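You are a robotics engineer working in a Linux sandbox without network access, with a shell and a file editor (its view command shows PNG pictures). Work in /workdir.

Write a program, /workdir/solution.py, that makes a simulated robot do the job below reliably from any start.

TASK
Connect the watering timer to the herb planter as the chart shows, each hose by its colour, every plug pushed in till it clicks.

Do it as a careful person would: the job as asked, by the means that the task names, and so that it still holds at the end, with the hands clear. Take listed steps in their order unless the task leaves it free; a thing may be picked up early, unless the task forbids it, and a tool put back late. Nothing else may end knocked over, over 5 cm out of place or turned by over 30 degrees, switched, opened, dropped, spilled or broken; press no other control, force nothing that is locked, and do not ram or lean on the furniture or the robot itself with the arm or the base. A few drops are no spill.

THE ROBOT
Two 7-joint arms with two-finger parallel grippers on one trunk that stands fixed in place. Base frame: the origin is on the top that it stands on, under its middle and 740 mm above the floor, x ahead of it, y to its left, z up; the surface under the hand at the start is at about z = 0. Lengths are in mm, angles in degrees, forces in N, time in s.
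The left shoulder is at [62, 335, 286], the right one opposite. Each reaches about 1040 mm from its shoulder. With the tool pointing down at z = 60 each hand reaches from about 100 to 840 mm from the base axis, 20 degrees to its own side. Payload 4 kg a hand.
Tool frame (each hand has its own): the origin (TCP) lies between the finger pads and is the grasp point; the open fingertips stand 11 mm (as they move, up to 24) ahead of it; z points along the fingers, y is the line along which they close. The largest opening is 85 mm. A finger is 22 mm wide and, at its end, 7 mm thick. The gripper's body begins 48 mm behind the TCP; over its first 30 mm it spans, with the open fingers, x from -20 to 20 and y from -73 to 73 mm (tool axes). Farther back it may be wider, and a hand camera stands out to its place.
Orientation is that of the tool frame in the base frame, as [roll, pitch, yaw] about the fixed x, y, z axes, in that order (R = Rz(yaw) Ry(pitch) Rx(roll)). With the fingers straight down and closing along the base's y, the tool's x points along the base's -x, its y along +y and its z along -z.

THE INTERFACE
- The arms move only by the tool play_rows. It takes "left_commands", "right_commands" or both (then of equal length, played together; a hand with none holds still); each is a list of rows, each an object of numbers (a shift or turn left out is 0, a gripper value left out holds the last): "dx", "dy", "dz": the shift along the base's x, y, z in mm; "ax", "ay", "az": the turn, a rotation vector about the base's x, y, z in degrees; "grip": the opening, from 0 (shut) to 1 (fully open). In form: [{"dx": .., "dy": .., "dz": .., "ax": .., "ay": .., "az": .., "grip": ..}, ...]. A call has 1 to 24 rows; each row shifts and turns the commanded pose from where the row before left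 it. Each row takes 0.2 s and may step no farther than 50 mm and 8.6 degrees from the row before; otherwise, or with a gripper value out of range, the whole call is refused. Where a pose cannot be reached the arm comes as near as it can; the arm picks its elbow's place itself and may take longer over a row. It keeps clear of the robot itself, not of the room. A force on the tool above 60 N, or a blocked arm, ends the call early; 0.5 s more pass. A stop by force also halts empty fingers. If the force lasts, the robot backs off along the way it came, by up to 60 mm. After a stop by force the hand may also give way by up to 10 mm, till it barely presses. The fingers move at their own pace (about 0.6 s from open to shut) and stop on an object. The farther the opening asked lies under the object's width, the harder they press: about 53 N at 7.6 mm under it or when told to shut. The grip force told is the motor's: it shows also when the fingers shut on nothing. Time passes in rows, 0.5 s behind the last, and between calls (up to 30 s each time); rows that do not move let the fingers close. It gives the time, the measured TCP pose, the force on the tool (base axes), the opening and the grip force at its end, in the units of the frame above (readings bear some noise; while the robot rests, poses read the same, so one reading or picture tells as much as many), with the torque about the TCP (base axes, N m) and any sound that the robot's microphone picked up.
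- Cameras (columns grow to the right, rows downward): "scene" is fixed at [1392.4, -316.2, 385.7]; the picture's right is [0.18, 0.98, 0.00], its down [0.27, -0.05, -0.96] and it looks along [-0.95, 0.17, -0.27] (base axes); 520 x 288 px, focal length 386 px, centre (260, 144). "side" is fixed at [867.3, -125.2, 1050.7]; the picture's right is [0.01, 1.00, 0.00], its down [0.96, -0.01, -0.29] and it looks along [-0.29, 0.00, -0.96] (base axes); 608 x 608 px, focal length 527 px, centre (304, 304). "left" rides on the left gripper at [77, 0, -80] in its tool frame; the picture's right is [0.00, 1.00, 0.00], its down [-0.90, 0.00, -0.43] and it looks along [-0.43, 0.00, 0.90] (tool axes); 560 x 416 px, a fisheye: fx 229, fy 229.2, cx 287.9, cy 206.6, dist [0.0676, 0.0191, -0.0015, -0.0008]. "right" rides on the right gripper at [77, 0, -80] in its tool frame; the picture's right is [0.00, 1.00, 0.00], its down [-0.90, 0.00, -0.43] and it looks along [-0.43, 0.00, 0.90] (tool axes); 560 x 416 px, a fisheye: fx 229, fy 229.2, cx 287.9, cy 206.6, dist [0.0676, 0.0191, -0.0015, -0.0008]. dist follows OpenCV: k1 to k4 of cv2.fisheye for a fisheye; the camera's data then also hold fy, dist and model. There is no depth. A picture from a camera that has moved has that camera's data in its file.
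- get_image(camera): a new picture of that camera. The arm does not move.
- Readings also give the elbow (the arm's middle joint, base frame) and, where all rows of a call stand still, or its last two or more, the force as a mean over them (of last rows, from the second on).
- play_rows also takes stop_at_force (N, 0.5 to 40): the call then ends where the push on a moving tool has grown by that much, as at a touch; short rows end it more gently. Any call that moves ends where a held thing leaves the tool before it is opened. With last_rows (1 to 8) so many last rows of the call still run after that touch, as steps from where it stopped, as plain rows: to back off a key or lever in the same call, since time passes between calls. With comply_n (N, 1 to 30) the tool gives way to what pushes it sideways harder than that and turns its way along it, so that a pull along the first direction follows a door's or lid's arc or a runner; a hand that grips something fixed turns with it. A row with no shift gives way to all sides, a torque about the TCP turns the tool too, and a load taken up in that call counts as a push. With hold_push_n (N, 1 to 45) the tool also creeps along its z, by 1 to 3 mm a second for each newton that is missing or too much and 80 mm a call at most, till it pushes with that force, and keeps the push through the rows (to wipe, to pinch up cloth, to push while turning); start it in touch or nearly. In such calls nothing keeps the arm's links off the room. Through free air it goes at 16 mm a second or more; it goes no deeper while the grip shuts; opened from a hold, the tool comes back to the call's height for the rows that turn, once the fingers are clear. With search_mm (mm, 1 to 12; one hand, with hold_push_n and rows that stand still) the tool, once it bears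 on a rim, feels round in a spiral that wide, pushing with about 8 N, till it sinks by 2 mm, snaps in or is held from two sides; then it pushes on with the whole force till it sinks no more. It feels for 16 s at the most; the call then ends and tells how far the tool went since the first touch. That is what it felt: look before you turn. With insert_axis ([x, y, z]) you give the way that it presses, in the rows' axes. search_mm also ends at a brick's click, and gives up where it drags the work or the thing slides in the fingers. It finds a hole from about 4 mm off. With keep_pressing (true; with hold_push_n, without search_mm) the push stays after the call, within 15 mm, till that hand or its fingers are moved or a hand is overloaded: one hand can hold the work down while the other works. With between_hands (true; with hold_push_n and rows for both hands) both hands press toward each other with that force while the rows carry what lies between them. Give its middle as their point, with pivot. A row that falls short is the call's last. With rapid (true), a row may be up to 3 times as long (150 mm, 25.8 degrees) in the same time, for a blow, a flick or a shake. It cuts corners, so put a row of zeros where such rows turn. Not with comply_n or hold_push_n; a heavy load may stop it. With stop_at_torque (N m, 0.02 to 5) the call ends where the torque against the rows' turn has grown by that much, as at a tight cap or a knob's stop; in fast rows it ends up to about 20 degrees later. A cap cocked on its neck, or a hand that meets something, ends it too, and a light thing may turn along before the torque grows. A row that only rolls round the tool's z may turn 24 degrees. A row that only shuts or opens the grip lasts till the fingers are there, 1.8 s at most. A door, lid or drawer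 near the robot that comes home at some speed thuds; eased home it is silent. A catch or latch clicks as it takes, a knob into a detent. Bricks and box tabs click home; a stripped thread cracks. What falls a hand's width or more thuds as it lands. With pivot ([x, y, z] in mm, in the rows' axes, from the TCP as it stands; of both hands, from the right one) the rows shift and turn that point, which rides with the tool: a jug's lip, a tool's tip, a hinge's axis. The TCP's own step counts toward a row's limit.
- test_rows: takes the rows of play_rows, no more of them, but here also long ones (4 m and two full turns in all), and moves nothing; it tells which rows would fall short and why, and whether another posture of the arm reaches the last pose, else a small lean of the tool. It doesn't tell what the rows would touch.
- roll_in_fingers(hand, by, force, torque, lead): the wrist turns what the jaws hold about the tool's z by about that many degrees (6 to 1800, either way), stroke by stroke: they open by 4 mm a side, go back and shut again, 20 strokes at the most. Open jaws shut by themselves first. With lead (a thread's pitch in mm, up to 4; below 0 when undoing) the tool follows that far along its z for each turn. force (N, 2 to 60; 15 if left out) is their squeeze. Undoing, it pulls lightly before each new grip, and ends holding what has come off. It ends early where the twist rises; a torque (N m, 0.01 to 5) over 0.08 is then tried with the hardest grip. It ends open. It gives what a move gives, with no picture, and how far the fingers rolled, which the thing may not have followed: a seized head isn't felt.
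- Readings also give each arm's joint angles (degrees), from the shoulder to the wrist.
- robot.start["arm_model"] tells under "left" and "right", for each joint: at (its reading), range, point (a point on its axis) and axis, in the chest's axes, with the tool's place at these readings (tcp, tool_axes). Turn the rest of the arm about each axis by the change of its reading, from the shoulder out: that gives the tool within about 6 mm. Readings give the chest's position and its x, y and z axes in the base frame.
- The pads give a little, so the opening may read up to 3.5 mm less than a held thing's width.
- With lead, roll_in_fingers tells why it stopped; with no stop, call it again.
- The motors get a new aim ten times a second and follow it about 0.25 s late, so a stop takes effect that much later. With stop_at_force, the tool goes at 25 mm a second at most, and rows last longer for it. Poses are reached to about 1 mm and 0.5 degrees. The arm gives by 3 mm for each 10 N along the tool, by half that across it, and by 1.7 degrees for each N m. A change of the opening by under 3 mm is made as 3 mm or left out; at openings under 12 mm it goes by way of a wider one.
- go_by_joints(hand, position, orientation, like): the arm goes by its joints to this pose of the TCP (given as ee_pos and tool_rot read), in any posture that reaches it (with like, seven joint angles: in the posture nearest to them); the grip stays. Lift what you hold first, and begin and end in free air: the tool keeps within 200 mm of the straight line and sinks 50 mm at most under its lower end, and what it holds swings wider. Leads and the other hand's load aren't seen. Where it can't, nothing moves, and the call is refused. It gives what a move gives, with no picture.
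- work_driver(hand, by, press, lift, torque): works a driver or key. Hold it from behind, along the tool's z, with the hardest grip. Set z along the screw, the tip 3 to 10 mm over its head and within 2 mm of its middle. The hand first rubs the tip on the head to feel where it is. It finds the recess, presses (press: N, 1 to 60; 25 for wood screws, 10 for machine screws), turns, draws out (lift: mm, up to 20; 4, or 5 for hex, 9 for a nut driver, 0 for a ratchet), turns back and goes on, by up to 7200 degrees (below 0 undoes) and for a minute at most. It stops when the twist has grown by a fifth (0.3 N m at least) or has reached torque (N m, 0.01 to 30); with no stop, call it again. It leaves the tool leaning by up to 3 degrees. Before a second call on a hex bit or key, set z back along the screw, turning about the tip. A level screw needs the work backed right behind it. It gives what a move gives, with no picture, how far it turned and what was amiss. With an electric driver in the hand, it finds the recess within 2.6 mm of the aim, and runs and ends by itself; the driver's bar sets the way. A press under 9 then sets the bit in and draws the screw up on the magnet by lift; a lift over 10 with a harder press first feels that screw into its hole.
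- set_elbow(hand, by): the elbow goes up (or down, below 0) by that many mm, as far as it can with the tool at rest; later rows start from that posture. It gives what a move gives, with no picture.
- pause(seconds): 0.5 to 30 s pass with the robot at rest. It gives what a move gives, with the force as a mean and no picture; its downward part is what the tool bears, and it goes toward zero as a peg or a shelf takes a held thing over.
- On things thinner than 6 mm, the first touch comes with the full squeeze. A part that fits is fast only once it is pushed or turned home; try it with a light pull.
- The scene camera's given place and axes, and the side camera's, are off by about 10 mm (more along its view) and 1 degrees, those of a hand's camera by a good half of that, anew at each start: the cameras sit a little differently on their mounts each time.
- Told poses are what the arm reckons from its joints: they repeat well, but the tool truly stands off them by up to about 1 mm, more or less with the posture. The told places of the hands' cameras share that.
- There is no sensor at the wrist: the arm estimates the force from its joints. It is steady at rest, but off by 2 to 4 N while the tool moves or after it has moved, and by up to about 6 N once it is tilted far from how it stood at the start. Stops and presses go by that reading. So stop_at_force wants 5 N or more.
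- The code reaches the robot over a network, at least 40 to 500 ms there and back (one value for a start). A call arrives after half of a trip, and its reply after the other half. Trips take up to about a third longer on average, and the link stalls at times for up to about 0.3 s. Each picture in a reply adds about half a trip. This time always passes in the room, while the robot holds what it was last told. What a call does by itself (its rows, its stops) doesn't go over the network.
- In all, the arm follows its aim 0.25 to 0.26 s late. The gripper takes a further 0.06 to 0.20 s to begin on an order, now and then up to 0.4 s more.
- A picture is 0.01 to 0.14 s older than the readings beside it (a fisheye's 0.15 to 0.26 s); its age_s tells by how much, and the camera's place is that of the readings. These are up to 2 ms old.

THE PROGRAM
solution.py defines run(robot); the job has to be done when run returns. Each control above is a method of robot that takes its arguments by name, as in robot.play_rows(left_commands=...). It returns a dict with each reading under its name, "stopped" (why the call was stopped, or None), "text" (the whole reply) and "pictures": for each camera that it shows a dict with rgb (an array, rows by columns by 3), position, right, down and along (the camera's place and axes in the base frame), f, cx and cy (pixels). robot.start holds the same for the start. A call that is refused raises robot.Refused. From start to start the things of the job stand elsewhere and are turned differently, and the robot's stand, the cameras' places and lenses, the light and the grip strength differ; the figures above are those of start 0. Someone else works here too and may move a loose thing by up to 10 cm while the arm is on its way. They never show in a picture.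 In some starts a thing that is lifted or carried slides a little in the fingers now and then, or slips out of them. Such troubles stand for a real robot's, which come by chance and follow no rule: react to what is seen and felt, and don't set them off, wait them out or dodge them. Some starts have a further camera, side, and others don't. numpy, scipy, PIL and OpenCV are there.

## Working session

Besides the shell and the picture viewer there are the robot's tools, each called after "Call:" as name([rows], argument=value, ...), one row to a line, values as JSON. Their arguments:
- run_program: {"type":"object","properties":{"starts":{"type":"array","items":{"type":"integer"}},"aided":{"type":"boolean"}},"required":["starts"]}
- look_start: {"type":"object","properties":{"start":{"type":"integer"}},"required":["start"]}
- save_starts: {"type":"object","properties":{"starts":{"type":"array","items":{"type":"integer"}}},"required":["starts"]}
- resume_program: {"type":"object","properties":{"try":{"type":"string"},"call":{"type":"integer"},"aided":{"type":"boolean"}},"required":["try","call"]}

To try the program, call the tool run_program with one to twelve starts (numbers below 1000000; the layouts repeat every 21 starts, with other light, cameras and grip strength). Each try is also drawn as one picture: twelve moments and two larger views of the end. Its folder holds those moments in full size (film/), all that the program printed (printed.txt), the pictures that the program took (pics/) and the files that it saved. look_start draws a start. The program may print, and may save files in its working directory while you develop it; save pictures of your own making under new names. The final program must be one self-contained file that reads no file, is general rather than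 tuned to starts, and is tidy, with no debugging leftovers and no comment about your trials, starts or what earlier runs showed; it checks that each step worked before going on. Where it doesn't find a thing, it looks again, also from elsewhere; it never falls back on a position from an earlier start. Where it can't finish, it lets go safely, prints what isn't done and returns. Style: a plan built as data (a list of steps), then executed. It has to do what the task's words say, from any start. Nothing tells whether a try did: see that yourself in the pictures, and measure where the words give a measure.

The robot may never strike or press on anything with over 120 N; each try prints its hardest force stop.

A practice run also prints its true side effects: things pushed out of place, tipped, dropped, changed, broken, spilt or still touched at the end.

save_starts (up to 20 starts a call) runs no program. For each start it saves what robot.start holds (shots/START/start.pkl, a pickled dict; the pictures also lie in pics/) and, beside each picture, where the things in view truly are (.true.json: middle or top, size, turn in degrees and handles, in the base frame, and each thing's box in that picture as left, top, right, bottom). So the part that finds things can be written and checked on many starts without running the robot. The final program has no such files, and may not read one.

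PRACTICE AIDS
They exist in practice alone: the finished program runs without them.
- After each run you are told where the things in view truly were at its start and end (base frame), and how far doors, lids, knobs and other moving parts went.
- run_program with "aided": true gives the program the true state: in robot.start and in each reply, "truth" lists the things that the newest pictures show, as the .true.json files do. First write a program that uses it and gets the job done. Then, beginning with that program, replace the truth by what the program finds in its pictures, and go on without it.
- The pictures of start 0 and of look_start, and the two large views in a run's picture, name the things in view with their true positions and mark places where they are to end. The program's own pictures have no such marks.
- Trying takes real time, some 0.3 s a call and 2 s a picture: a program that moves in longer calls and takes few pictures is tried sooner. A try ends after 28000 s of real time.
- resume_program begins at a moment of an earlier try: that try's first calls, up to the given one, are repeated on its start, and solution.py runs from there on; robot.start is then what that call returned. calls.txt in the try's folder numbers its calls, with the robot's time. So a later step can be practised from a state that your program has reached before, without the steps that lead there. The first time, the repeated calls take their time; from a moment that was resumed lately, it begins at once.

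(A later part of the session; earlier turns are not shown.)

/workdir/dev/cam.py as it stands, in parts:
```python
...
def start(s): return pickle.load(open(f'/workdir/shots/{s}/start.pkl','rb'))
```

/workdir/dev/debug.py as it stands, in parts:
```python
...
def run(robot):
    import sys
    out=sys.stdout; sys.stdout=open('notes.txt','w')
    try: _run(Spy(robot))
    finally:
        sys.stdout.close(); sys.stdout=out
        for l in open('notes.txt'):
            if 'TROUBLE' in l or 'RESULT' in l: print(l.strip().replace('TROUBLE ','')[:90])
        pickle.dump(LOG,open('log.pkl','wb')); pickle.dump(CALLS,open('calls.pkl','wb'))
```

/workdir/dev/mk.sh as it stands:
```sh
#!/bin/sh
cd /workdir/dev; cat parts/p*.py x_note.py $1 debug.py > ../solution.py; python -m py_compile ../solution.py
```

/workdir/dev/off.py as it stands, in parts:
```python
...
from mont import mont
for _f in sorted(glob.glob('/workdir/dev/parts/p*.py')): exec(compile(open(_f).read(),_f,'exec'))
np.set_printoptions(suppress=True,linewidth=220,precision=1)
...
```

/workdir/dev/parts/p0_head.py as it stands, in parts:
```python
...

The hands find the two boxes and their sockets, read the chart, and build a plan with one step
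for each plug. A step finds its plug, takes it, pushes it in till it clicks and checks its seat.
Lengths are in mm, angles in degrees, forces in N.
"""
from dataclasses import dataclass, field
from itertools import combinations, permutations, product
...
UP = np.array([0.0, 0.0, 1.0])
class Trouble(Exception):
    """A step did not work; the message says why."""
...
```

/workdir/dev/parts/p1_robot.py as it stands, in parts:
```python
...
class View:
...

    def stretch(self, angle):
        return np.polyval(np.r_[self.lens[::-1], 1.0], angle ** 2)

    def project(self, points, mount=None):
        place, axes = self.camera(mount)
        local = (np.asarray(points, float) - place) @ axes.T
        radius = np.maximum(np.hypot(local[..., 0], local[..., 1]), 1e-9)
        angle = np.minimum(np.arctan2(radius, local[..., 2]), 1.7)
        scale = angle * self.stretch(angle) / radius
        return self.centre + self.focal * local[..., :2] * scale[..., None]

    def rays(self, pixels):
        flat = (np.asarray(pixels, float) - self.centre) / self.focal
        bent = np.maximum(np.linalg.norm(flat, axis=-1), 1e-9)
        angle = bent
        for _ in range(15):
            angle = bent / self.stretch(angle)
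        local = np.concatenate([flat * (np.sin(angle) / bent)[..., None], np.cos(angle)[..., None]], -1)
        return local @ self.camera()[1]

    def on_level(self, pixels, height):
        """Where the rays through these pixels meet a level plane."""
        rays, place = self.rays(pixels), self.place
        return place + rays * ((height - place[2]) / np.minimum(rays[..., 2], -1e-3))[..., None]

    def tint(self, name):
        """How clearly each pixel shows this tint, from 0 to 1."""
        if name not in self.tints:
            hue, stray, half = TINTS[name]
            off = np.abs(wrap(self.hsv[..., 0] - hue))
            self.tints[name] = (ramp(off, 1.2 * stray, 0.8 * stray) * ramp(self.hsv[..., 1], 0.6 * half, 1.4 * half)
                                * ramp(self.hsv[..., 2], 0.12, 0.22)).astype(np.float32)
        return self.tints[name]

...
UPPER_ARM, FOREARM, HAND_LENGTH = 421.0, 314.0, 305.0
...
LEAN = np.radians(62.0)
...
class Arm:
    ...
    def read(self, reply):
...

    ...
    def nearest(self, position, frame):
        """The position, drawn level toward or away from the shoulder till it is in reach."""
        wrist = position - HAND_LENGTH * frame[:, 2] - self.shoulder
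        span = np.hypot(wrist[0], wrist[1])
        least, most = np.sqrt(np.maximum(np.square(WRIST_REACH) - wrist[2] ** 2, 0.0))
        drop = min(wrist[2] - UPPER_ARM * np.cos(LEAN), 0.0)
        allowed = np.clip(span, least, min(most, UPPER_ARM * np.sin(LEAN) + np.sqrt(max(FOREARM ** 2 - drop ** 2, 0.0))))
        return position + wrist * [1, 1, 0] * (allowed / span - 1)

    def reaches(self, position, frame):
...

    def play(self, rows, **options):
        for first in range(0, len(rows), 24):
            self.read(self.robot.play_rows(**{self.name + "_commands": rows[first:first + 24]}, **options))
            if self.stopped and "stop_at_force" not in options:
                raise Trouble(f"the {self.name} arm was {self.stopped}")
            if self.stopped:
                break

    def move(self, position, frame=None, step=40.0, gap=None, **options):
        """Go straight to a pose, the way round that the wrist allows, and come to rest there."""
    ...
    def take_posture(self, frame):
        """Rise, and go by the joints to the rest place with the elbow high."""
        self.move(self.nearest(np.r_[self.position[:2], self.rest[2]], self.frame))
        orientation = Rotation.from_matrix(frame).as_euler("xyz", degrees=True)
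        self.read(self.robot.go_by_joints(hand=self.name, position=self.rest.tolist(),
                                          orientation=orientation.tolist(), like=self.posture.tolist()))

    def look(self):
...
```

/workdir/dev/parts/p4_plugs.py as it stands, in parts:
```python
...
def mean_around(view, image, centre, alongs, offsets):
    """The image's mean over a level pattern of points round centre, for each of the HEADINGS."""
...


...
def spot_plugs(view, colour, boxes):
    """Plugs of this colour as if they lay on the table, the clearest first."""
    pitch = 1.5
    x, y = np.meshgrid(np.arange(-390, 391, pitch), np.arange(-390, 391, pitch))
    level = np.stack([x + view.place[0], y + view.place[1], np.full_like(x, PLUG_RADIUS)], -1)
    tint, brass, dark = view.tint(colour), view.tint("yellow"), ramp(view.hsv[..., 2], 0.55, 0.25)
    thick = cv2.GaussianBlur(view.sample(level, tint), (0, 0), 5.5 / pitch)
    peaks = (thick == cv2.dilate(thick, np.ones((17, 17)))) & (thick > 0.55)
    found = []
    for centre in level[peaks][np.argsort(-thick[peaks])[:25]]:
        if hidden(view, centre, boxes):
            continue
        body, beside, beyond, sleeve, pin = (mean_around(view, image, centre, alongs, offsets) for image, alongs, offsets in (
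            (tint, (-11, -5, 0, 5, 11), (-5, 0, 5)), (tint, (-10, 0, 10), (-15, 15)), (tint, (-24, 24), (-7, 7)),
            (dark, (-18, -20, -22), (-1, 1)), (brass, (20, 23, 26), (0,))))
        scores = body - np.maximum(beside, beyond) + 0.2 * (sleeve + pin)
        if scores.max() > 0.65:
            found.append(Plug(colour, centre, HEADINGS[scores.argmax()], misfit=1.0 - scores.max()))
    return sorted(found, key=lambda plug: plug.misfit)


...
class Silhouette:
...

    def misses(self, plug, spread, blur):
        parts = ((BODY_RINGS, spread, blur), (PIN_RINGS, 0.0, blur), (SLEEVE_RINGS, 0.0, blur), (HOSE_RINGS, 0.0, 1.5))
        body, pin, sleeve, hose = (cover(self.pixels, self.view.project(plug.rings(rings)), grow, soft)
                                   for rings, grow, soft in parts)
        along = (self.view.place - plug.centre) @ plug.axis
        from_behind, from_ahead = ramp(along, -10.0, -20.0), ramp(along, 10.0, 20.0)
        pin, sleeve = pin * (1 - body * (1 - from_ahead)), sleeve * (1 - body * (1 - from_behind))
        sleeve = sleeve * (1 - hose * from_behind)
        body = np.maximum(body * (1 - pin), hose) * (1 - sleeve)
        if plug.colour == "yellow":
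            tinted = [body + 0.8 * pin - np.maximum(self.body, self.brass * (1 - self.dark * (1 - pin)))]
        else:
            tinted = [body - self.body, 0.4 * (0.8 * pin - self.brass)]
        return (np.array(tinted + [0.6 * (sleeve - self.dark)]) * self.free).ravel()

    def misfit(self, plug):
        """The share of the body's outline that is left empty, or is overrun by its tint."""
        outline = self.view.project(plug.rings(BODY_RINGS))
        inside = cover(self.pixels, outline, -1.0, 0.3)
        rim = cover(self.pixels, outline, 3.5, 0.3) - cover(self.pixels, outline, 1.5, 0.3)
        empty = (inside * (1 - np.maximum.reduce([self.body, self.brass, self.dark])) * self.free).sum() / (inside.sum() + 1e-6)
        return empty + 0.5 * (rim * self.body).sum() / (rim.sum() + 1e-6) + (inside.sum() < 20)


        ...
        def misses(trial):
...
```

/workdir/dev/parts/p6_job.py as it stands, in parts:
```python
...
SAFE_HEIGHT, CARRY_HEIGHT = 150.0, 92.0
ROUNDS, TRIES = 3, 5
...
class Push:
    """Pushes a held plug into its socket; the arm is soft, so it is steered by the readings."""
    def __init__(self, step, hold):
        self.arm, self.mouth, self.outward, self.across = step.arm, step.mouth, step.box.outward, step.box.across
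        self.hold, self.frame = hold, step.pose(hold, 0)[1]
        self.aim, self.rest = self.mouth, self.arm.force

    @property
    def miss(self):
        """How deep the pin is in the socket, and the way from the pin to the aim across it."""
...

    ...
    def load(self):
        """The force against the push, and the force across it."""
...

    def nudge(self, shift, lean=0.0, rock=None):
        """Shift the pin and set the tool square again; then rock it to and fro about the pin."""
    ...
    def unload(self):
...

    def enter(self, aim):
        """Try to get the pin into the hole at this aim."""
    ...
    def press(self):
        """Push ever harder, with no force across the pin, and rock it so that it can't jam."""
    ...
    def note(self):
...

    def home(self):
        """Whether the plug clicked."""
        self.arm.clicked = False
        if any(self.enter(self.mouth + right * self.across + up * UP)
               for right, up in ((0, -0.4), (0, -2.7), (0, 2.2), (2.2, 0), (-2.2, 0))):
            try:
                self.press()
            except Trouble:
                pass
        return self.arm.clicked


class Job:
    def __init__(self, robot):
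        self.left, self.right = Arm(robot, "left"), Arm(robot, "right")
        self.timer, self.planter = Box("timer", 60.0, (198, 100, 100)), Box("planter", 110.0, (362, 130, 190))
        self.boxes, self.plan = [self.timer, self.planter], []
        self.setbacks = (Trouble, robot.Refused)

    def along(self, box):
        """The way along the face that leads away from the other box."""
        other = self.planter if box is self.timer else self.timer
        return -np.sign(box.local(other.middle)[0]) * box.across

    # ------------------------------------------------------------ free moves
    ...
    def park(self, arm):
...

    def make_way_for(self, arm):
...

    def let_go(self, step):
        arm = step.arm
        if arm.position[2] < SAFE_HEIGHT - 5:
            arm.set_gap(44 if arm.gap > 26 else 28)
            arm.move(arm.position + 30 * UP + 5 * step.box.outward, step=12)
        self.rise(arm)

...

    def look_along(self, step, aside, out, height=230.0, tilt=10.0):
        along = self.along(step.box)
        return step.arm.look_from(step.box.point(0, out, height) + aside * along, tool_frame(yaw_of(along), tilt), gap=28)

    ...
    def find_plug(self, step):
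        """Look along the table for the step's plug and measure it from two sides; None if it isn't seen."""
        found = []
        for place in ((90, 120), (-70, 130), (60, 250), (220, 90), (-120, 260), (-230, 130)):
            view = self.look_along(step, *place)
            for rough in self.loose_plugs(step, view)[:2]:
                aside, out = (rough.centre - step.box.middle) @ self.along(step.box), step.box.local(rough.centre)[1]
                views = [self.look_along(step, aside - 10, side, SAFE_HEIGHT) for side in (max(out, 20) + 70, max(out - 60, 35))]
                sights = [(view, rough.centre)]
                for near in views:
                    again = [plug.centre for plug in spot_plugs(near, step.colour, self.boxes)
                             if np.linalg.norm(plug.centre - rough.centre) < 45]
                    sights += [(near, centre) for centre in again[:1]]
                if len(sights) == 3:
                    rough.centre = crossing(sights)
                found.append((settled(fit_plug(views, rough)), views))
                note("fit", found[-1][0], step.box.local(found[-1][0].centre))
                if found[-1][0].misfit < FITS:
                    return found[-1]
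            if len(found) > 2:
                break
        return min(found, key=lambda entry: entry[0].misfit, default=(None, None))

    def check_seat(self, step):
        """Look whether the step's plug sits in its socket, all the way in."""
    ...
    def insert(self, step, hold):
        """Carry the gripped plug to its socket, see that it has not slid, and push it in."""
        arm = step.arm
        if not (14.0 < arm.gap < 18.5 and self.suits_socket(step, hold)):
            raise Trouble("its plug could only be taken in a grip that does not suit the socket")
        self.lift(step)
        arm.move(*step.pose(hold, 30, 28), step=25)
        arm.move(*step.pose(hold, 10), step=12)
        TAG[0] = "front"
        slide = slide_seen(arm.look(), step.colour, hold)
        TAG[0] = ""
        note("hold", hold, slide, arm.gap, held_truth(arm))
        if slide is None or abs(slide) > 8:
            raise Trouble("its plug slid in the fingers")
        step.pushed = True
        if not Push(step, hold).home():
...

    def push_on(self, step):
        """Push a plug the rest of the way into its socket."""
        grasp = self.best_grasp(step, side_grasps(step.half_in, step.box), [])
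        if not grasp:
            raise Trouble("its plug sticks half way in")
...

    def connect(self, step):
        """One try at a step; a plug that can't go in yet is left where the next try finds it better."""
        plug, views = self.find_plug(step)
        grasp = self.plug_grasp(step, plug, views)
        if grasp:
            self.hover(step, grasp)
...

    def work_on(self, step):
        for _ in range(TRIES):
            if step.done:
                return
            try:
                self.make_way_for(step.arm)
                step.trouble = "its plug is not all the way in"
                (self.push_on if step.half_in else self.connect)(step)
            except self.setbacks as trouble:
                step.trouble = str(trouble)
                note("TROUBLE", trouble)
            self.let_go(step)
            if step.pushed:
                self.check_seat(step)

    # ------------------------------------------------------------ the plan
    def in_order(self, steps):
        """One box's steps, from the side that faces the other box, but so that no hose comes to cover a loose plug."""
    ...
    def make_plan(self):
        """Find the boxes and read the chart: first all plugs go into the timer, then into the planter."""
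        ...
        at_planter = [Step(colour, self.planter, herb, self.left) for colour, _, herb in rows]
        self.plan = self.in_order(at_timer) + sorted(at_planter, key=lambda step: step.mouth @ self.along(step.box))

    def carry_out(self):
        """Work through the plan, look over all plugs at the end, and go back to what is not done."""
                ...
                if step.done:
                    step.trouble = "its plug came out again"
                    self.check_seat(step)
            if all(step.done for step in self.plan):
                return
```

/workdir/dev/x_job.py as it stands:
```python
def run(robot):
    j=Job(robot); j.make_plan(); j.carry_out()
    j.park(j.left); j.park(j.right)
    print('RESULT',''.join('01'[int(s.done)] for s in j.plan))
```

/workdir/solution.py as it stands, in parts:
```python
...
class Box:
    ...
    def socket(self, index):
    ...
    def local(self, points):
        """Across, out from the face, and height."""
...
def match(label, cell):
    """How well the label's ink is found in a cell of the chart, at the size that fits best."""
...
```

```bash
cd /workdir/dev; python - <<'E'
import pickle,glob,numpy as np
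np.set_printoptions(suppress=True,linewidth=200,precision=0)
for f in sorted(glob.glob('/workdir/shots/*/start.pkl'),key=lambda f:int(f.split('/')[-2])):
    s=pickle.load(open(f,'rb'))
    print(f.split('/')[-2],np.array(s['left_ee_pos']),np.array(s['left_joint angles']),np.array(s['right_ee_pos']),np.array(s['right_joint angles']))
E
ls /workdir/runs | awk -F_ '{print $2}' | sort -u | tr '\n' ' '; head -12 /workdir/runs/022_start48/calls.txt | cut -c1-200
```

```text
0 [366.  85. 352.] [ 20.  12. -24.  85.   5.  83. 136.] [ 368. -275.  325.] [117. -31.  73. 104.  30.  87. 131.]
1 [458. -31. 390.] [ 42.  33.  -0.  46.   0. 101. 138.] [ 466. -419.  350.] [  32.   22.   66.   84.  -20.   88. -147.]
2 [540.  53. 320.] [ 19.  37. -24.  55.  14.  91. 142.] [ 476. -434.  292.] [  28.   25.   64.   90.  -23.   79. -142.]
3 [539.  64. 328.] [ 20.  35. -19.  55.  11.  91. 144.] [ 430. -332.  291.] [-54.  41. -95.  97.  41.  88. 136.]
4 [539.  65. 294.] [ 17.  36. -24.  61.  14.  86. 142.] [ 420. -449.  382.] [  38.   17.   76.   85.  -16.   91. -142.]
5 [543.   3. 282.] [ 26.  41. -20.  53.  13.  87. 139.] [ 404. -447.  367.] [  38.   12.   71.   90.  -11.   86. -147.]
6 [460. -13. 377.] [ 40.  31.  -1.  52.   0.  97. 139.] [ 344. -305.  374.] [107. -32.  62.  99.  28.  96. 134.]
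7 [447. 110. 302.] [  8.  22. -33.  83.  12.  78. 139.] [ 459. -290.  369.] [-42.  33. -85.  80.  33.  96. 142.]
8 [458. -36. 388.] [ 44.  33.   4.  46.  -2. 101. 139.] [ 419. -514.  348.] [  10.   15.   50.   86.  -12.   84. -140.]
9 [543.   1. 316.] [ 27.  41. -19.  46.  12.  94. 140.] [ 472. -518.  338.] [   7.   23.   49.   78.  -18.   86. -139.]
10 [460.   5. 377.] [ 38.  29.  -1.  56.   1.  96. 141.] [ 461. -611.  291.] [ -17.   27.   30.   77.  -13.   79. -134.]
11 [460.  11. 390.] [ 33.  29. -10.  53.   5.  98. 138.] [ 427. -413.  316.] [  45.   22.   82.   96.  -22.   82. -141.]
12 [542.  34. 311.] [ 24.  38. -18.  53.  11.  90. 142.] [ 388. -493.  357.] [   4.    8.   36.   90.   -4.   84. -148.]
13 [460.   1. 362.] [ 40.  29.   0.  58.  -0.  93. 141.] [ 443. -512.  363.] [   6.   18.   45.   80.  -12.   88. -142.]
14 [544.  18. 284.] [ 25.  40. -18.  55.  11.  87. 141.] [ 431. -563.  324.] [ -12.   18.   28.   83.   -9.   81. -139.]
15 [543. -11. 319.] [ 35.  41.  -0.  44.   0.  95. 145.] [ 446. -388.  321.] [  46.   23.   79.   93.  -23.   83. -145.]
16 [457. -46. 390.] [ 43.  35.   0.  43.  -0. 103. 137.] [ 419. -466.  378.] [  27.   14.   63.   84.  -12.   89. -145.]
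17 [458.  44. 390.] [ 26.  26. -17.  59.   7.  96. 139.] [ 473. -392.  340.] [  39.   25.   73.   85.  -23.   88. -147.]
18 [460. -17. 360.] [ 45.  31.   9.  55.  -5.  94. 142.] [ 415. -353.  334.] [113. -33.  81.  96.  33.  90. 146.]
19 [459.  30. 390.] [ 34.  27.  -6.  57.   3.  97. 141.] [ 430. -464.  329.] [  24.   16.   59.   91.  -14.   81. -144.]
20 [542.  35. 322.] [ 23.  38. -20.  51.  12.  92. 142.] [ 453. -394.  344.] [  42.   22.   75.   88.  -21.   87. -147.]
21 [368.  78. 386.] [ 40.  12.   0.  79.  -0.  90. 141.] [ 470. -273.  290.] [-37.  33. -74.  90.  32.  81. 141.]
22 [460. -16. 390.] [ 40.  31.  -1.  49.   0. 100. 139.] [ 456. -431.  326.] [  36.   24.   75.   89.  -24.   85. -140.]
23 [540.  63. 310.] [ 18.  36. -24.  58.  14.  88. 142.] [ 520. -412.  316.] [  29.   33.   70.   79.  -31.   89. -142.]
24 [542.  36. 325.] [ 25.  38. -15.  51.   9.  92. 144.] [ 298. -730.  289.] [ -54.   22.    8.   82.   -3.   76. -118.]
25 [543.  34. 294.] [ 23.  38. -18.  56.  11.  87. 142.] [ 527. -426.  319.] [  24.   32.   63.   77.  -28.   88. -144.]
26 [541.  48. 306.] [ 21.  37. -21.  57.  12.  88. 142.] [ 351. -297.  384.] [110. -31.  64.  97.  27.  97. 134.]
27 [458.  40. 369.] [ 31.  26.  -9.  62.   4.  92. 141.] [ 426. -460.  344.] [  28.   16.   64.   89.  -14.   84. -144.]
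28 [442. 127. 342.] [  6.  20. -32.  79.  10.  84. 142.] [ 427. -336.  298.] [-55.  40. -95.  97.  40.  88. 137.]
29 [543. -15. 290.] [ 32.  42. -10.  48.   7.  90. 141.] [ 394. -488.  320.] [   6.    9.   37.   96.   -6.   77. -148.]
30 [460.  -5. 382.] [ 35.  30. -10.  52.   5.  98. 137.] [ 405. -451.  344.] [  31.   11.   62.   93.  -10.   82. -148.]
31 [459. -20. 385.] [ 41.  32.  -0.  49.   0.  99. 139.] [ 395. -456.  322.] [  28.    9.   57.   98.   -8.   77. -149.]
32 [459. -30. 375.] [ 41.  32.  -2.  49.   1.  98. 138.] [ 468. -417.  341.] [  33.   22.   67.   85.  -20.   86. -146.]
33 [460. -18. 359.] [ 18.  40. -57.  54.  33. 100. 119.] [ 422. -502.  328.] [  12.   15.   50.   90.  -12.   80. -141.]
34 [457.  52. 377.] [ 29.  24. -10.  63.   4.  93. 142.] [ 474. -409.  328.] [  37.   28.   77.   86.  -27.   87. -141.]
35 [460.   4. 380.] [ 34.  29. -10.  54.   5.  96. 138.] [ 391. -490.  341.] [   5.    8.   37.   93.   -5.   81. -148.]
36 [460.   7. 364.] [ 38.  28.  -1.  58.   1.  93. 141.] [ 417. -468.  316.] [  25.   15.   60.   94.  -13.   78. -143.]
37 [459.  26. 374.] [ 36.  27.  -2.  60.   1.  94. 142.] [ 409. -454.  357.] [  33.   12.   66.   90.  -11.   85. -146.]
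38 [540.  61. 285.] [ 17.  37. -25.  62.  14.  84. 141.] [ 500. -405.  283.] [  31.   29.   65.   88.  -27.   80. -144.]
39 [543.   2. 326.] [ 34.  40.  -1.  45.   0.  95. 146.] [ 465. -421.  353.] [  32.   21.   66.   83.  -20.   88. -147.]
start0 start1 start10 start12 start13 start16 start17 start18 start2 start21 start22 start24 start26 start27 start3 start30 start34 start37 start4 start42 start43 start44 start45 start46 start47 start48 start49 start5 start50 start51 start52 start53 start54 start55 start58 start59 start65 start66 start7 start75 start8 start9 1 1.3 s play_rows
2 12.8 s go_by_joints
3 14.1 s play_rows
4 24.5 s go_by_joints
5 26.2 s play_rows
6 26.4 s get_image
7 29.2 s play_rows
8 29.5 s get_image
9 35.2 s play_rows
10 38.8 s play_rows
11 39.0 s get_image
12 44.7 s play_rows
```

```bash
cd /workdir/dev; cp -r parts parts_v2; python - <<'E'
import re
def sub(path, old, new):
    s=open(path).read(); assert s.count(old)==1,(path,old,s.count(old)); open(path,'w').write(s.replace(old,new))
p='parts/p1_robot.py'
sub(p,'''        """Rise, and go by the joints to the rest place with the elbow high."""
        self.move(self.nearest(np.r_[self.position[:2], self.rest[2]], self.frame))
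        orientation = Rotation.from_matrix(frame).as_euler("xyz", degrees=True)
        self.read(self.robot.go_by_joints(hand=self.name, position=self.rest.tolist(),
                                          orientation=orientation.tolist(), like=self.posture.tolist()))
''','''        """Rise, and go by the joints to the rest place with the elbow high; if need be, from nearer to it."""
        goal = dict(position=self.rest.tolist(), like=self.posture.tolist(),
                    orientation=Rotation.from_matrix(frame).as_euler("xyz", degrees=True).tolist())
        for place in (self.position, self.rest, self.rest - [100, 0, 0]):
            self.move(self.nearest(np.r_[place[:2], self.rest[2]], self.frame))
            with suppress(self.robot.Refused):
                return self.read(self.robot.go_by_joints(hand=self.name, **goal))
        raise Trouble(f"the {self.name} arm could not take its working posture")
''')
p='parts/p0_head.py'
sub(p,'from dataclasses import','from contextlib import suppress\nfrom dataclasses import')
sub(p,'''The hands find the two boxes and their sockets, read the chart, and build a plan with one step
for each plug. A step finds its plug, takes it, pushes it in till it clicks and checks its seat.
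Lengths are in mm, angles in degrees, forces in N.
''','''The hands' cameras find the two boxes and their sockets and read the chart. From that a plan is
built, a list with one step for each plug. A step finds its plug, takes it, pushes it in till it
clicks and checks its seat. A plug that lies badly is first laid down elsewhere, or drawn there
by its hose. Lengths are in mm, angles in degrees, forces in N.
''')
p='parts/p6_job.py'
sub(p,'''        self.aim, self.rest = self.mouth, self.arm.force

''','''        self.aim, self.rest = self.mouth, self.arm.force
        self.arm.clicked = False

''')
sub(p,'''        self.arm.clicked = False
        if any(self.enter(self.mouth + right * self.across + up * UP)
               for right, up in ((0, -0.4), (0, -2.7), (0, 2.2), (2.2, 0), (-2.2, 0))):
            try:
                self.press()
            except Trouble:
                pass
''','''        if any(self.enter(self.mouth + right * self.across + up * UP)
               for right, up in ((0, -0.4), (0, -2.7), (0, 2.2), (2.2, 0), (-2.2, 0))):
            with suppress(Trouble):
                self.press()
''')
sub(p,'''class Job:
    def __init__(self, robot):
''','''class Job:
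    """The two arms, the two boxes and the plan."""

    def __init__(self, robot):
''')
sub(p,'''        self.setbacks = (Trouble, robot.Refused)
''','''        # The last two come from a picture that no model can be fitted to.
        self.setbacks = (Trouble, robot.Refused, ValueError, cv2.error)
''')
sub(p,'''    def connect(self, step):
        """One try at a step; a plug that can't go in yet is left where the next try finds it better."""
        plug, views''','''    def connect(self, step):
        """One try at a step; a plug that can't go in yet is left where the next try finds it better."""
        self.make_way_for(step.arm)
        plug, views''')
sub(p,'''        """Push a plug the rest of the way into its socket."""
''','''        """Push a plug the rest of the way into its socket."""
        self.make_way_for(step.arm)
''')
sub(p,'''    def work_on(self, step):
        for _ in range(TRIES):
            if step.done:
                return
            try:
                self.make_way_for(step.arm)
                step.trouble = "its plug is not all the way in"
                (self.push_on if step.half_in else self.connect)(step)
            except self.setbacks as trouble:
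                step.trouble = str(trouble)
                note("TROUBLE", trouble)
            self.let_go(step)
            if step.pushed:
                self.check_seat(step)
''','''    def attempt(self, action, step):
        """Do a part of a step; a setback is told and kept with the step."""
        try:
            action(step)
        except self.setbacks as trouble:
            step.trouble = str(trouble)
            print(f"{step.box.name}, {step.colour} hose: {trouble}")

    def work_on(self, step):
        """Try a step till its plug is seen in its seat; each try ends with the hand empty and clear."""
        for _ in range(TRIES):
            if step.done:
                return
            step.trouble = "its plug is not all the way in"
            self.attempt(self.push_on if step.half_in else self.connect, step)
            self.attempt(self.let_go, step)
            if step.pushed:
                self.attempt(self.check_seat, step)
''')
sub(p,'''                    step.trouble = "its plug came out again"
                    self.check_seat(step)
            if all(step.done for step in self.plan):
                return
''','''                    step.trouble = "its plug came out again"
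                    self.attempt(self.check_seat, step)
            if all(step.done for step in self.plan):
                return

    def finish(self):
        """Bring both hands to rest, and tell what is not done."""
        for arm in (self.left, self.right):
            try:
                self.park(arm)
            except self.setbacks as trouble:
                print(f"Not done: the {arm.name} hand is not back at its rest place: {trouble}.")
        for step in self.plan:
            if not step.done:
                print(f"Not done: {step}: {step.trouble}.")
        if self.plan and all(step.done for step in self.plan):
            print("All plugs are in, as the chart shows.")


def run(robot):
    job = Job(robot)
    try:
        job.plan = job.make_plan()
    except job.setbacks as trouble:
        print(f"Not done: no hose is connected, as {trouble}.")
    job.carry_out()
    job.finish()
''')
sub(p,'''        self.plan = self.in_order(at_timer) + sorted(''','''        return self.in_order(at_timer) + sorted(''')
sub(p,'''raise Trouble("its plug could only be taken in a grip that does not suit the socket")''','''raise Trouble("its plug has to be taken anew to suit the socket")''')
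E
cat > x_half.py <<'E'

_press=Push.press
_N=[0]
def _half(self):
    _N[0]+=1
    if _N[0] in (1,4,6):
        goal={1:11.0,4:8.0,6:9.5}[_N[0]]
        for _ in range(8):
            self.note()
            if self.miss[0]>goal or self.load[0]>9: break
            self.nudge(0.12*self.load[1]-1.5*self.outward)
        self.unload(); self.arm.clicked=True; note('FAKE CLICK')
    else: _press(self)
Push.press=_half
E
sed -i "s/if 'TROUBLE' in l or 'RESULT' in l: print(l.strip().replace('TROUBLE ','')\[:90\])/if not l.startswith(('[','  ')): print(l.strip()[:100])/" debug.py; tail -4 debug.py; : > x_job.py; ./mk.sh x_half.py; grep -n "ROUNDS" ../solution.py
```

```text
        sys.stdout.close(); sys.stdout=out
        for l in open('notes.txt'):
            if not l.startswith(('[','  ')): print(l.strip()[:100])
        pickle.dump(LOG,open('log.pkl','wb')); pickle.dump(CALLS,open('calls.pkl','wb'))
791:ROUNDS, TRIES = 3, 5
1225:        for rounds_left in reversed(range(ROUNDS)):
```

Call:
run_program(starts=[56,57,60], aided=true)

```text
start 56: the program ran to its end; ended at 677 s after 381 calls; force stops 0; side effects: none; picture: runs/023_start56/film.png
truly, at the start (base frame, mm): red hose middle [469.0, -209.0, 3.0]; red hose plug middle [677.0, -433.0, 8.0], turned -137.0 degrees; red hose plug middle [261.0, 16.0, 8.0], turned -137.0 degrees; blue hose middle [524.0, -148.0, 3.0]; blue hose plug middle [718.0, -385.0, 8.0], turned -141.0 degrees; blue hose plug middle [330.0, 89.0, 8.0], turned -141.0 degrees; yellow hose middle [436.0, -262.0, 3.0]; yellow hose plug middle [660.0, -471.0, 8.0], turned -133.0 degrees; yellow hose plug middle [212.0, -53.0, 8.0], turned -133.0 degrees; watering chart middle [247.0, -562.0, 133.0], turned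 133.0 degrees
truly, at the end (base frame, mm): red hose middle [481.0, -180.0, 18.0]; red hose plug middle [536.0, -411.0, 45.0], turned 135.0 degrees; red hose plug middle [254.0, -128.0, 45.0], turned -45.0 degrees; blue hose middle [414.0, -134.0, 28.0]; blue hose plug middle [494.0, -369.0, 45.0], turned 136.0 degrees; blue hose plug middle [176.0, -51.0, 45.0], turned -46.0 degrees; yellow hose middle [484.0, -141.0, 17.0]; yellow hose plug middle [452.0, -326.0, 45.0], turned 135.0 degrees; yellow hose plug middle [331.0, -206.0, 45.0], turned -45.0 degrees
planter, yellow hose: its plug has to be taken anew to suit the socket
All plugs are in, as the chart shows.

start 57: the program ran to its end; ended at 633 s after 401 calls; force stops 0; side effects: none; picture: runs/023_start57/film.png
truly, at the start (base frame, mm): red hose middle [428.0, -192.0, 3.0]; red hose plug middle [671.0, -379.0, 8.0], turned -127.0 degrees; red hose plug middle [184.0, -6.0, 8.0], turned -128.0 degrees; blue hose middle [559.0, -203.0, 3.0]; blue hose plug middle [799.0, -392.0, 8.0], turned -127.0 degrees; blue hose plug middle [350.0, 15.0, 8.0], turned -147.0 degrees; yellow hose middle [370.0, -152.0, 5.0]; yellow hose plug middle [572.0, -368.0, 8.0], turned -119.0 degrees; yellow hose plug middle [191.0, 92.0, 8.0], turned -138.0 degrees; watering chart middle [317.0, -615.0, 133.0], turned 139.0 degrees
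truly, at the end (base frame, mm): red hose middle [477.0, -179.0, 17.0]; red hose plug middle [536.0, -411.0, 45.0], turned 135.0 degrees; red hose plug middle [254.0, -128.0, 45.0], turned -45.0 degrees; blue hose middle [412.0, -134.0, 21.0]; blue hose plug middle [495.0, -368.0, 45.0], turned 136.0 degrees; blue hose plug middle [176.0, -51.0, 45.0], turned -46.0 degrees; yellow hose middle [492.0, -145.0, 19.0]; yellow hose plug middle [452.0, -326.0, 45.0], turned 135.0 degrees; yellow hose plug middle [331.0, -206.0, 45.0], turned -45.0 degrees
timer, yellow hose: its plug has to be taken anew to suit the socket
planter, red hose: its plug has to be taken anew to suit the socket
All plugs are in, as the chart shows.

start 60: the program ran to its end; ended at 617 s after 373 calls; force stops 0; side effects: none; picture: runs/023_start60/film.png
truly, at the start (base frame, mm): red hose middle [333.0, -131.0, 3.0]; red hose plug middle [549.0, -349.0, 8.0], turned -135.0 degrees; red hose plug middle [117.0, 86.0, 8.0], turned -135.0 degrees; blue hose middle [524.0, -143.0, 3.0]; blue hose plug middle [747.0, -353.0, 8.0], turned -133.0 degrees; blue hose plug middle [301.0, 67.0, 8.0], turned -133.0 degrees; yellow hose middle [405.0, -157.0, 3.0]; yellow hose plug middle [610.0, -384.0, 8.0], turned -138.0 degrees; yellow hose plug middle [200.0, 71.0, 8.0], turned -138.0 degrees; watering chart middle [349.0, -645.0, 133.0], turned 144.0 degrees
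truly, at the end (base frame, mm): red hose middle [481.0, -180.0, 18.0]; red hose plug middle [536.0, -411.0, 45.0], turned 135.0 degrees; red hose plug middle [254.0, -128.0, 45.0], turned -45.0 degrees; blue hose middle [415.0, -134.0, 29.0]; blue hose plug middle [494.0, -368.0, 45.0], turned 136.0 degrees; blue hose plug middle [176.0, -51.0, 45.0], turned -46.0 degrees; yellow hose middle [489.0, -144.0, 17.0]; yellow hose plug middle [452.0, -326.0, 45.0], turned 135.0 degrees; yellow hose plug middle [331.0, -206.0, 45.0], turned -45.0 degrees
timer, red hose: its plug has to be taken anew to suit the socket
All plugs are in, as the chart shows.
```

```bash
cd /workdir/dev; for s in 56 57 60; do echo "== $s"; grep -A14 "FAKE" ../runs/023_start$s/notes.txt | grep -v "as much as was asked" | grep -E "FAKE|seat|grasp|gap|heard|STEP|hose:|fit" | cut -c1-110; done
```

```text
== 56
[82] FAKE CLICK
[86] seat 6.50 0.01
[88] seat 7.00 0.04
[90] seat 6.50 0.01
[90] grasp swing 0 tilt 15 roll 0 gap 28 hold [-2.9 -0.  19.3] cost 0.0
[96] gap 15.90 [0.5 0.1 0.7] [1.9 1.5 1. ]
   [104] heard snap
[176] FAKE CLICK
[180] seat 11.00 0.09
[182] seat 11.00 0.02
[184] seat 11.00 0.05
[184] grasp swing 0 tilt 15 roll 0 gap 28 hold [-2.9  0.  19.3] cost 0.0
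[190] gap 15.90 [ 0.7 -0.3  0.3] [1.1 0.2 1.3]
[264] FAKE CLICK
[268] seat 7.00 0.03
[270] seat 6.50 0.03
[272] seat 7.00 0.04
[272] grasp swing 0 tilt 15 roll 0 gap 28 hold [-2.9 -0.  19.3] cost 0.0
[278] gap 15.90 [ 0.3 -0.4  0. ] [ 2.4 -0.2 -2. ]
== 57
[98] FAKE CLICK
[102] seat 10.00 0.15
[104] seat 10.00 0.14
[106] seat 10.00 0.07
[106] grasp swing 0 tilt 15 roll 0 gap 28 hold [-2.9  0.  19.3] cost 0.0
[112] gap 16.40 [0.3 0.  0.4] [-1.5 -0.1  1.6]
[198] FAKE CLICK
[202] seat 6.00 0.02
[204] seat 6.00 0.00
[206] seat 5.50 0.01
[206] grasp swing 0 tilt 15 roll 0 gap 28 hold [-2.9  0.  19.3] cost 0.0
[212] gap 16.40 [ 0.4  0.3 -0. ] [-0.  -0.2  2. ]
   [220] heard snap
[259] FAKE CLICK
[263] seat 6.50 0.02
[265] seat 7.00 0.02
[267] seat 6.50 0.03
[267] grasp swing 0 tilt 15 roll 0 gap 28 hold [-2.9 -0.  19.3] cost 0.0
[273] gap 16.40 [ 0.2 -0.4  0.6] [ 0.9  1.1 -0.2]
   [281] heard snap
== 60
[81] FAKE CLICK
[85] seat 6.00 0.01
[87] seat 6.50 0.02
[89] seat 6.00 0.00
[89] grasp swing 0 tilt 15 roll 0 gap 28 hold [-2.9  0.  19.3] cost 0.0
[95] gap 16.40 [ 0.3  0.5 -0.6] [ 0.3 -0.9  1.7]
   [102] heard snap
[193] FAKE CLICK
[197] seat 6.00 0.01
[199] seat 6.50 0.03
[201] seat 6.00 0.02
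[201] grasp swing 0 tilt 15 roll 0 gap 28 hold [-2.9  0.  19.3] cost 0.0
[207] gap 16.40 [ 0.5  0.2 -0. ] [ 1.7 -0.1  1.4]
   [215] heard snap
[250] FAKE CLICK
[254] seat 6.50 0.02
[256] seat 6.50 0.02
[258] seat 6.50 0.04
[258] grasp swing 0 tilt 15 roll 0 gap 28 hold [-2.9 -0.  19.3] cost 0.0
[264] gap 16.40 [ 0.3 -0.2  0.4] [ 0.2 -1.   3. ]
   [272] heard snap
```

```bash
cd /workdir/dev; for s in 56 57 60; do grep -c "heard snap" ../runs/023_start$s/notes.txt; done
cat > final.py <<'E'
"""Build the final solution.py from the parts, without the development lines."""
import glob,re,ast,subprocess
src=''.join(open(f).read() for f in sorted(glob.glob('/workdir/dev/parts/p*.py')))
src,n=re.subn(r'    def note\(self\):\n(?:        .*\n)+\n','',src); assert n==1
src=''.join(l for l in src.splitlines(True) if not re.match(r'\s*(note\(|self\.note\(\)|TAG\[0\] =)',l))
src=src.rstrip()+'\n'
assert not re.search(r'\bnote\(|TAG|truth|pickle|open\(',src)
ast.parse(src); open('/workdir/solution.py','w').write(src)
names=set(re.findall(r'^(?:def|class) (\w+)|^    def (\w+)',src,re.M))
for n in {a or b for a,b in names}|{x for l in re.findall(r'^([A-Z_, ]+) =',src,re.M) for x in l.split(', ')}:
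    if len(re.findall(r'\b'+n+r'\b',src))<2 and not n.startswith('__'): print('unused',n)
print(len(src.splitlines()),'lines; longest',max(map(len,src.splitlines())))
E
python final.py; python -m pyflakes ../solution.py 2>&1 | head; awk 'length>125{print FNR": "length}' ../solution.py; sed -n '/^class Push/,/^class Job/p' ../solution.py | head -90
```

```text
6
6
6
unused on_level
unused run
1233 lines; longest 129
python3.13: No module named pyflakes
544: 126
614: 128
974: 129
class Push:
    """Pushes a held plug into its socket; the arm is soft, so it is steered by the readings."""

    def __init__(self, step, hold):
        self.arm, self.mouth, self.outward, self.across = step.arm, step.mouth, step.box.outward, step.box.across
        self.hold, self.frame = hold, step.pose(hold, 0)[1]
        self.aim, self.rest = self.mouth, self.arm.force
        self.arm.clicked = False

    @property
    def miss(self):
        """How deep the pin is in the socket, and the way from the pin to the aim across it."""
        miss = self.aim - self.arm.position - self.arm.frame @ self.hold.tip
        return miss @ self.outward, miss - (miss @ self.outward) * self.outward

    @property
    def load(self):
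        """The force against the push, and the force across it."""
        force = self.arm.force - self.rest
        return force @ self.outward, force - (force @ self.outward) * self.outward

    def nudge(self, shift, lean=0.0, rock=None):
        """Shift the pin and set the tool square again; then rock it to and fro about the pin."""
        def rows(shift, rotation):
            shift = shift - np.cross(np.radians(rotation), self.arm.frame @ self.hold.point(20))
            return self.arm.rows(shift / 2, rotation / 2) * 2

        motion = rows(shift, turn_between(self.arm.frame, self.frame) + lean * self.across)
        for share in () if rock is None else (1, -1, -1, 1):
            motion += rows(np.zeros(3), share * rock)
        self.arm.play(motion)

    def unload(self):
        for _ in range(6):
            push, sideways = self.load
            if np.hypot(push, np.linalg.norm(sideways)) < 5:
                break
            self.nudge(0.5 * push * self.outward + 0.12 * sideways, -0.06 * push)

    def enter(self, aim):
        """Try to get the pin into the hole at this aim."""
        self.aim = aim
        for _ in range(4):
            depth, aside = self.miss
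            if abs(depth + 3) < 1.5 and np.linalg.norm(aside) < 0.4:
                break
            self.nudge(aside + (depth + 3) * self.outward)
        self.rest = self.arm.force
        for _ in range(10):
            depth, aside = self.miss
            if depth > 3:
                return True
            if self.load[0] > 12:
                break
            self.nudge(0.7 * aside - 3 * self.outward)
        self.unload()
        return False

    def press(self):
        """Push ever harder, with no force across the pin, and rock it so that it can't jam."""
        for count in range(26):
            push, sideways = self.load
            if self.arm.clicked or self.miss[0] > 20:
                break
            rock = (2.5 * self.across, 1.5 * UP)[count % 3 == 2] if push > 11 else None
            ahead = 2.5 if push < 37 else 0.0
            self.nudge(0.12 * sideways - ahead * self.outward, 0.11 * ahead, rock)
        self.unload()

    def home(self):
        """Whether the plug clicked."""
        if any(self.enter(self.mouth + right * self.across + up * UP)
               for right, up in ((0, -0.4), (0, -2.7), (0, 2.2), (2.2, 0), (-2.2, 0))):
            with suppress(Trouble):
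                self.press()
        return self.arm.clicked


class Job:
```

```bash
cd /workdir/dev; python - <<'E'
def sub(path, old, new):
    s=open(path).read(); assert s.count(old)==1,(path,old,s.count(old)); open(path,'w').write(s.replace(old,new))
p='parts/p1_robot.py'
sub(p,'''    def on_level(self, pixels, height):
        """Where the rays through these pixels meet a level plane."""
        rays, place = self.rays(pixels), self.place
        return place + rays * ((height - place[2]) / np.minimum(rays[..., 2], -1e-3))[..., None]

''','')
s=open(p).read(); a=s.index('    def rays(self, pixels):'); b=s.index('    def tint(self, name):')
import glob
print('rays used elsewhere:',[f for f in glob.glob('parts/p*.py') if '.rays(' in open(f).read()])
open(p,'w').write(s[:a]+s[b:])
sub(p,'''    def stretch(self, angle):
        return np.polyval(np.r_[self.lens[::-1], 1.0], angle ** 2)

    def project(self, points, mount=None):
''','''    def project(self, points, mount=None):
        """The pixels at which these points are seen."""
''')
sub(p,'''        scale = angle * self.stretch(angle) / radius
''','''        scale = angle * np.polyval(np.r_[self.lens[::-1], 1.0], angle ** 2) / radius
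''')
sub(p,'''        allowed = np.clip(span, least, min(most, UPPER_ARM * np.sin(LEAN) + np.sqrt(max(FOREARM ** 2 - drop ** 2, 0.0))))
        return position + wrist * [1, 1, 0] * (allowed / span - 1)
''','''        most = min(most, UPPER_ARM * np.sin(LEAN) + np.sqrt(max(FOREARM ** 2 - drop ** 2, 0.0)))
        return position + wrist * [1, 1, 0] * (np.clip(span, least, most) / span - 1)
''')
sub(p,'''    def play(self, rows, **options):
''','''    def play(self, rows, **options):
        """Play the rows; a stop that was not asked for is a trouble."""
''')
p='parts/p4_plugs.py'
sub(p,'''        body, beside, beyond, sleeve, pin = (mean_around(view, image, centre, alongs, offsets) for image, alongs, offsets in (
            (tint, (-11, -5, 0, 5, 11), (-5, 0, 5)), (tint, (-10, 0, 10), (-15, 15)), (tint, (-24, 24), (-7, 7)),
            (dark, (-18, -20, -22), (-1, 1)), (brass, (20, 23, 26), (0,))))
''','''        body = mean_around(view, tint, centre, (-11, -5, 0, 5, 11), (-5, 0, 5))
        beside = mean_around(view, tint, centre, (-10, 0, 10), (-15, 15))
        beyond = mean_around(view, tint, centre, (-24, 24), (-7, 7))
        sleeve = mean_around(view, dark, centre, (-18, -20, -22), (-1, 1))
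        pin = mean_around(view, brass, centre, (20, 23, 26), (0,))
''')
sub(p,'''        empty = (inside * (1 - np.maximum.reduce([self.body, self.brass, self.dark])) * self.free).sum() / (inside.sum() + 1e-6)
''','''        filled = np.maximum.reduce([self.body, self.brass, self.dark])
        empty = (inside * (1 - filled) * self.free).sum() / (inside.sum() + 1e-6)
''')
sub(p,'''    def misses(self, plug, spread, blur):
''','''    def misses(self, plug, spread, blur):
        """For each pixel, how the drawn body, pin and sleeve differ from what is seen."""
''')
p='parts/p6_job.py'
sub(p,'''                aside, out = (rough.centre - step.box.middle) @ self.along(step.box), step.box.local(rough.centre)[1]
                views = [self.look_along(step, aside - 10, side, SAFE_HEIGHT) for side in (max(out, 20) + 70, max(out - 60, 35))]
''','''                aside, out = (rough.centre - step.box.middle) @ self.along(step.box), step.box.local(rough.centre)[1]
                views = [self.look_along(step, aside - 10, side, SAFE_HEIGHT)
                         for side in (max(out, 20) + 70, max(out - 60, 35))]
''')
sub(p,'''    def unload(self):
''','''    def unload(self):
        """Ease off till the tool bears next to nothing."""
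''')
sub(p,'''        """Whether the plug clicked."""
''','''        """Find the hole, push the plug in, and tell whether it clicked."""
''')
sub(p,'''    def let_go(self, step):
''','''    def let_go(self, step):
        """Open the fingers just wide enough, and draw them straight up."""
''')
sub(p,'''    def look_along(self, step, aside, out, height=230.0, tilt=10.0):
''','''    def look_along(self, step, aside, out, height=230.0, tilt=10.0):
        """A picture from this place before the step's box, facing away from the other box."""
''')
E
python final.py; awk 'length>122{print FNR": "length}' ../solution.py; cp ../solution.py sol_final1.py; sed -n '/# -* the plan/,$p' ../solution.py | sed -n '20,80p'
```

```text
rays used elsewhere: []
unused run
1226 lines; longest 125
957: 124
1087: 125
        """Find the boxes and read the chart: first all plugs go into the timer, then into the planter."""
        for arm in (self.left, self.right):
            arm.take_posture(tool_frame(-135, 10))
        for arm, box in ((self.left, self.planter), (self.right, self.timer)):
            self.make_way_for(arm)
            survey_box(arm, box)
        rows = read_chart(self.right, self.timer, self.planter)
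        at_timer = [Step(colour, self.timer, number, self.right) for colour, number, _ in rows]
        at_planter = [Step(colour, self.planter, herb, self.left) for colour, _, herb in rows]
        return self.in_order(at_timer) + sorted(at_planter, key=lambda step: step.mouth @ self.along(step.box))

    def carry_out(self):
        """Work through the plan, look over all plugs at the end, and go back to what is not done."""
        for rounds_left in reversed(range(ROUNDS)):
            for index, step in enumerate(self.plan):
                if not rounds_left or all(other.done for other in self.plan[:index] if other.colour == step.colour):
                    self.work_on(step)
            for step in reversed(self.plan):
                if step.done:
                    step.trouble = "its plug came out again"
                    self.attempt(self.check_seat, step)
            if all(step.done for step in self.plan):
                return

    def finish(self):
        """Bring both hands to rest, and tell what is not done."""
        for arm in (self.left, self.right):
            try:
                self.park(arm)
            except self.setbacks as trouble:
                print(f"Not done: the {arm.name} hand is not back at its rest place: {trouble}.")
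        for step in self.plan:
            if not step.done:
                print(f"Not done: {step}: {step.trouble}.")
        if self.plan and all(step.done for step in self.plan):
            print("All plugs are in, as the chart shows.")


def run(robot):
    job = Job(robot)
    try:
        job.plan = job.make_plan()
    except job.setbacks as trouble:
        print(f"Not done: no hose is connected, as {trouble}.")
    job.carry_out()
    job.finish()
```

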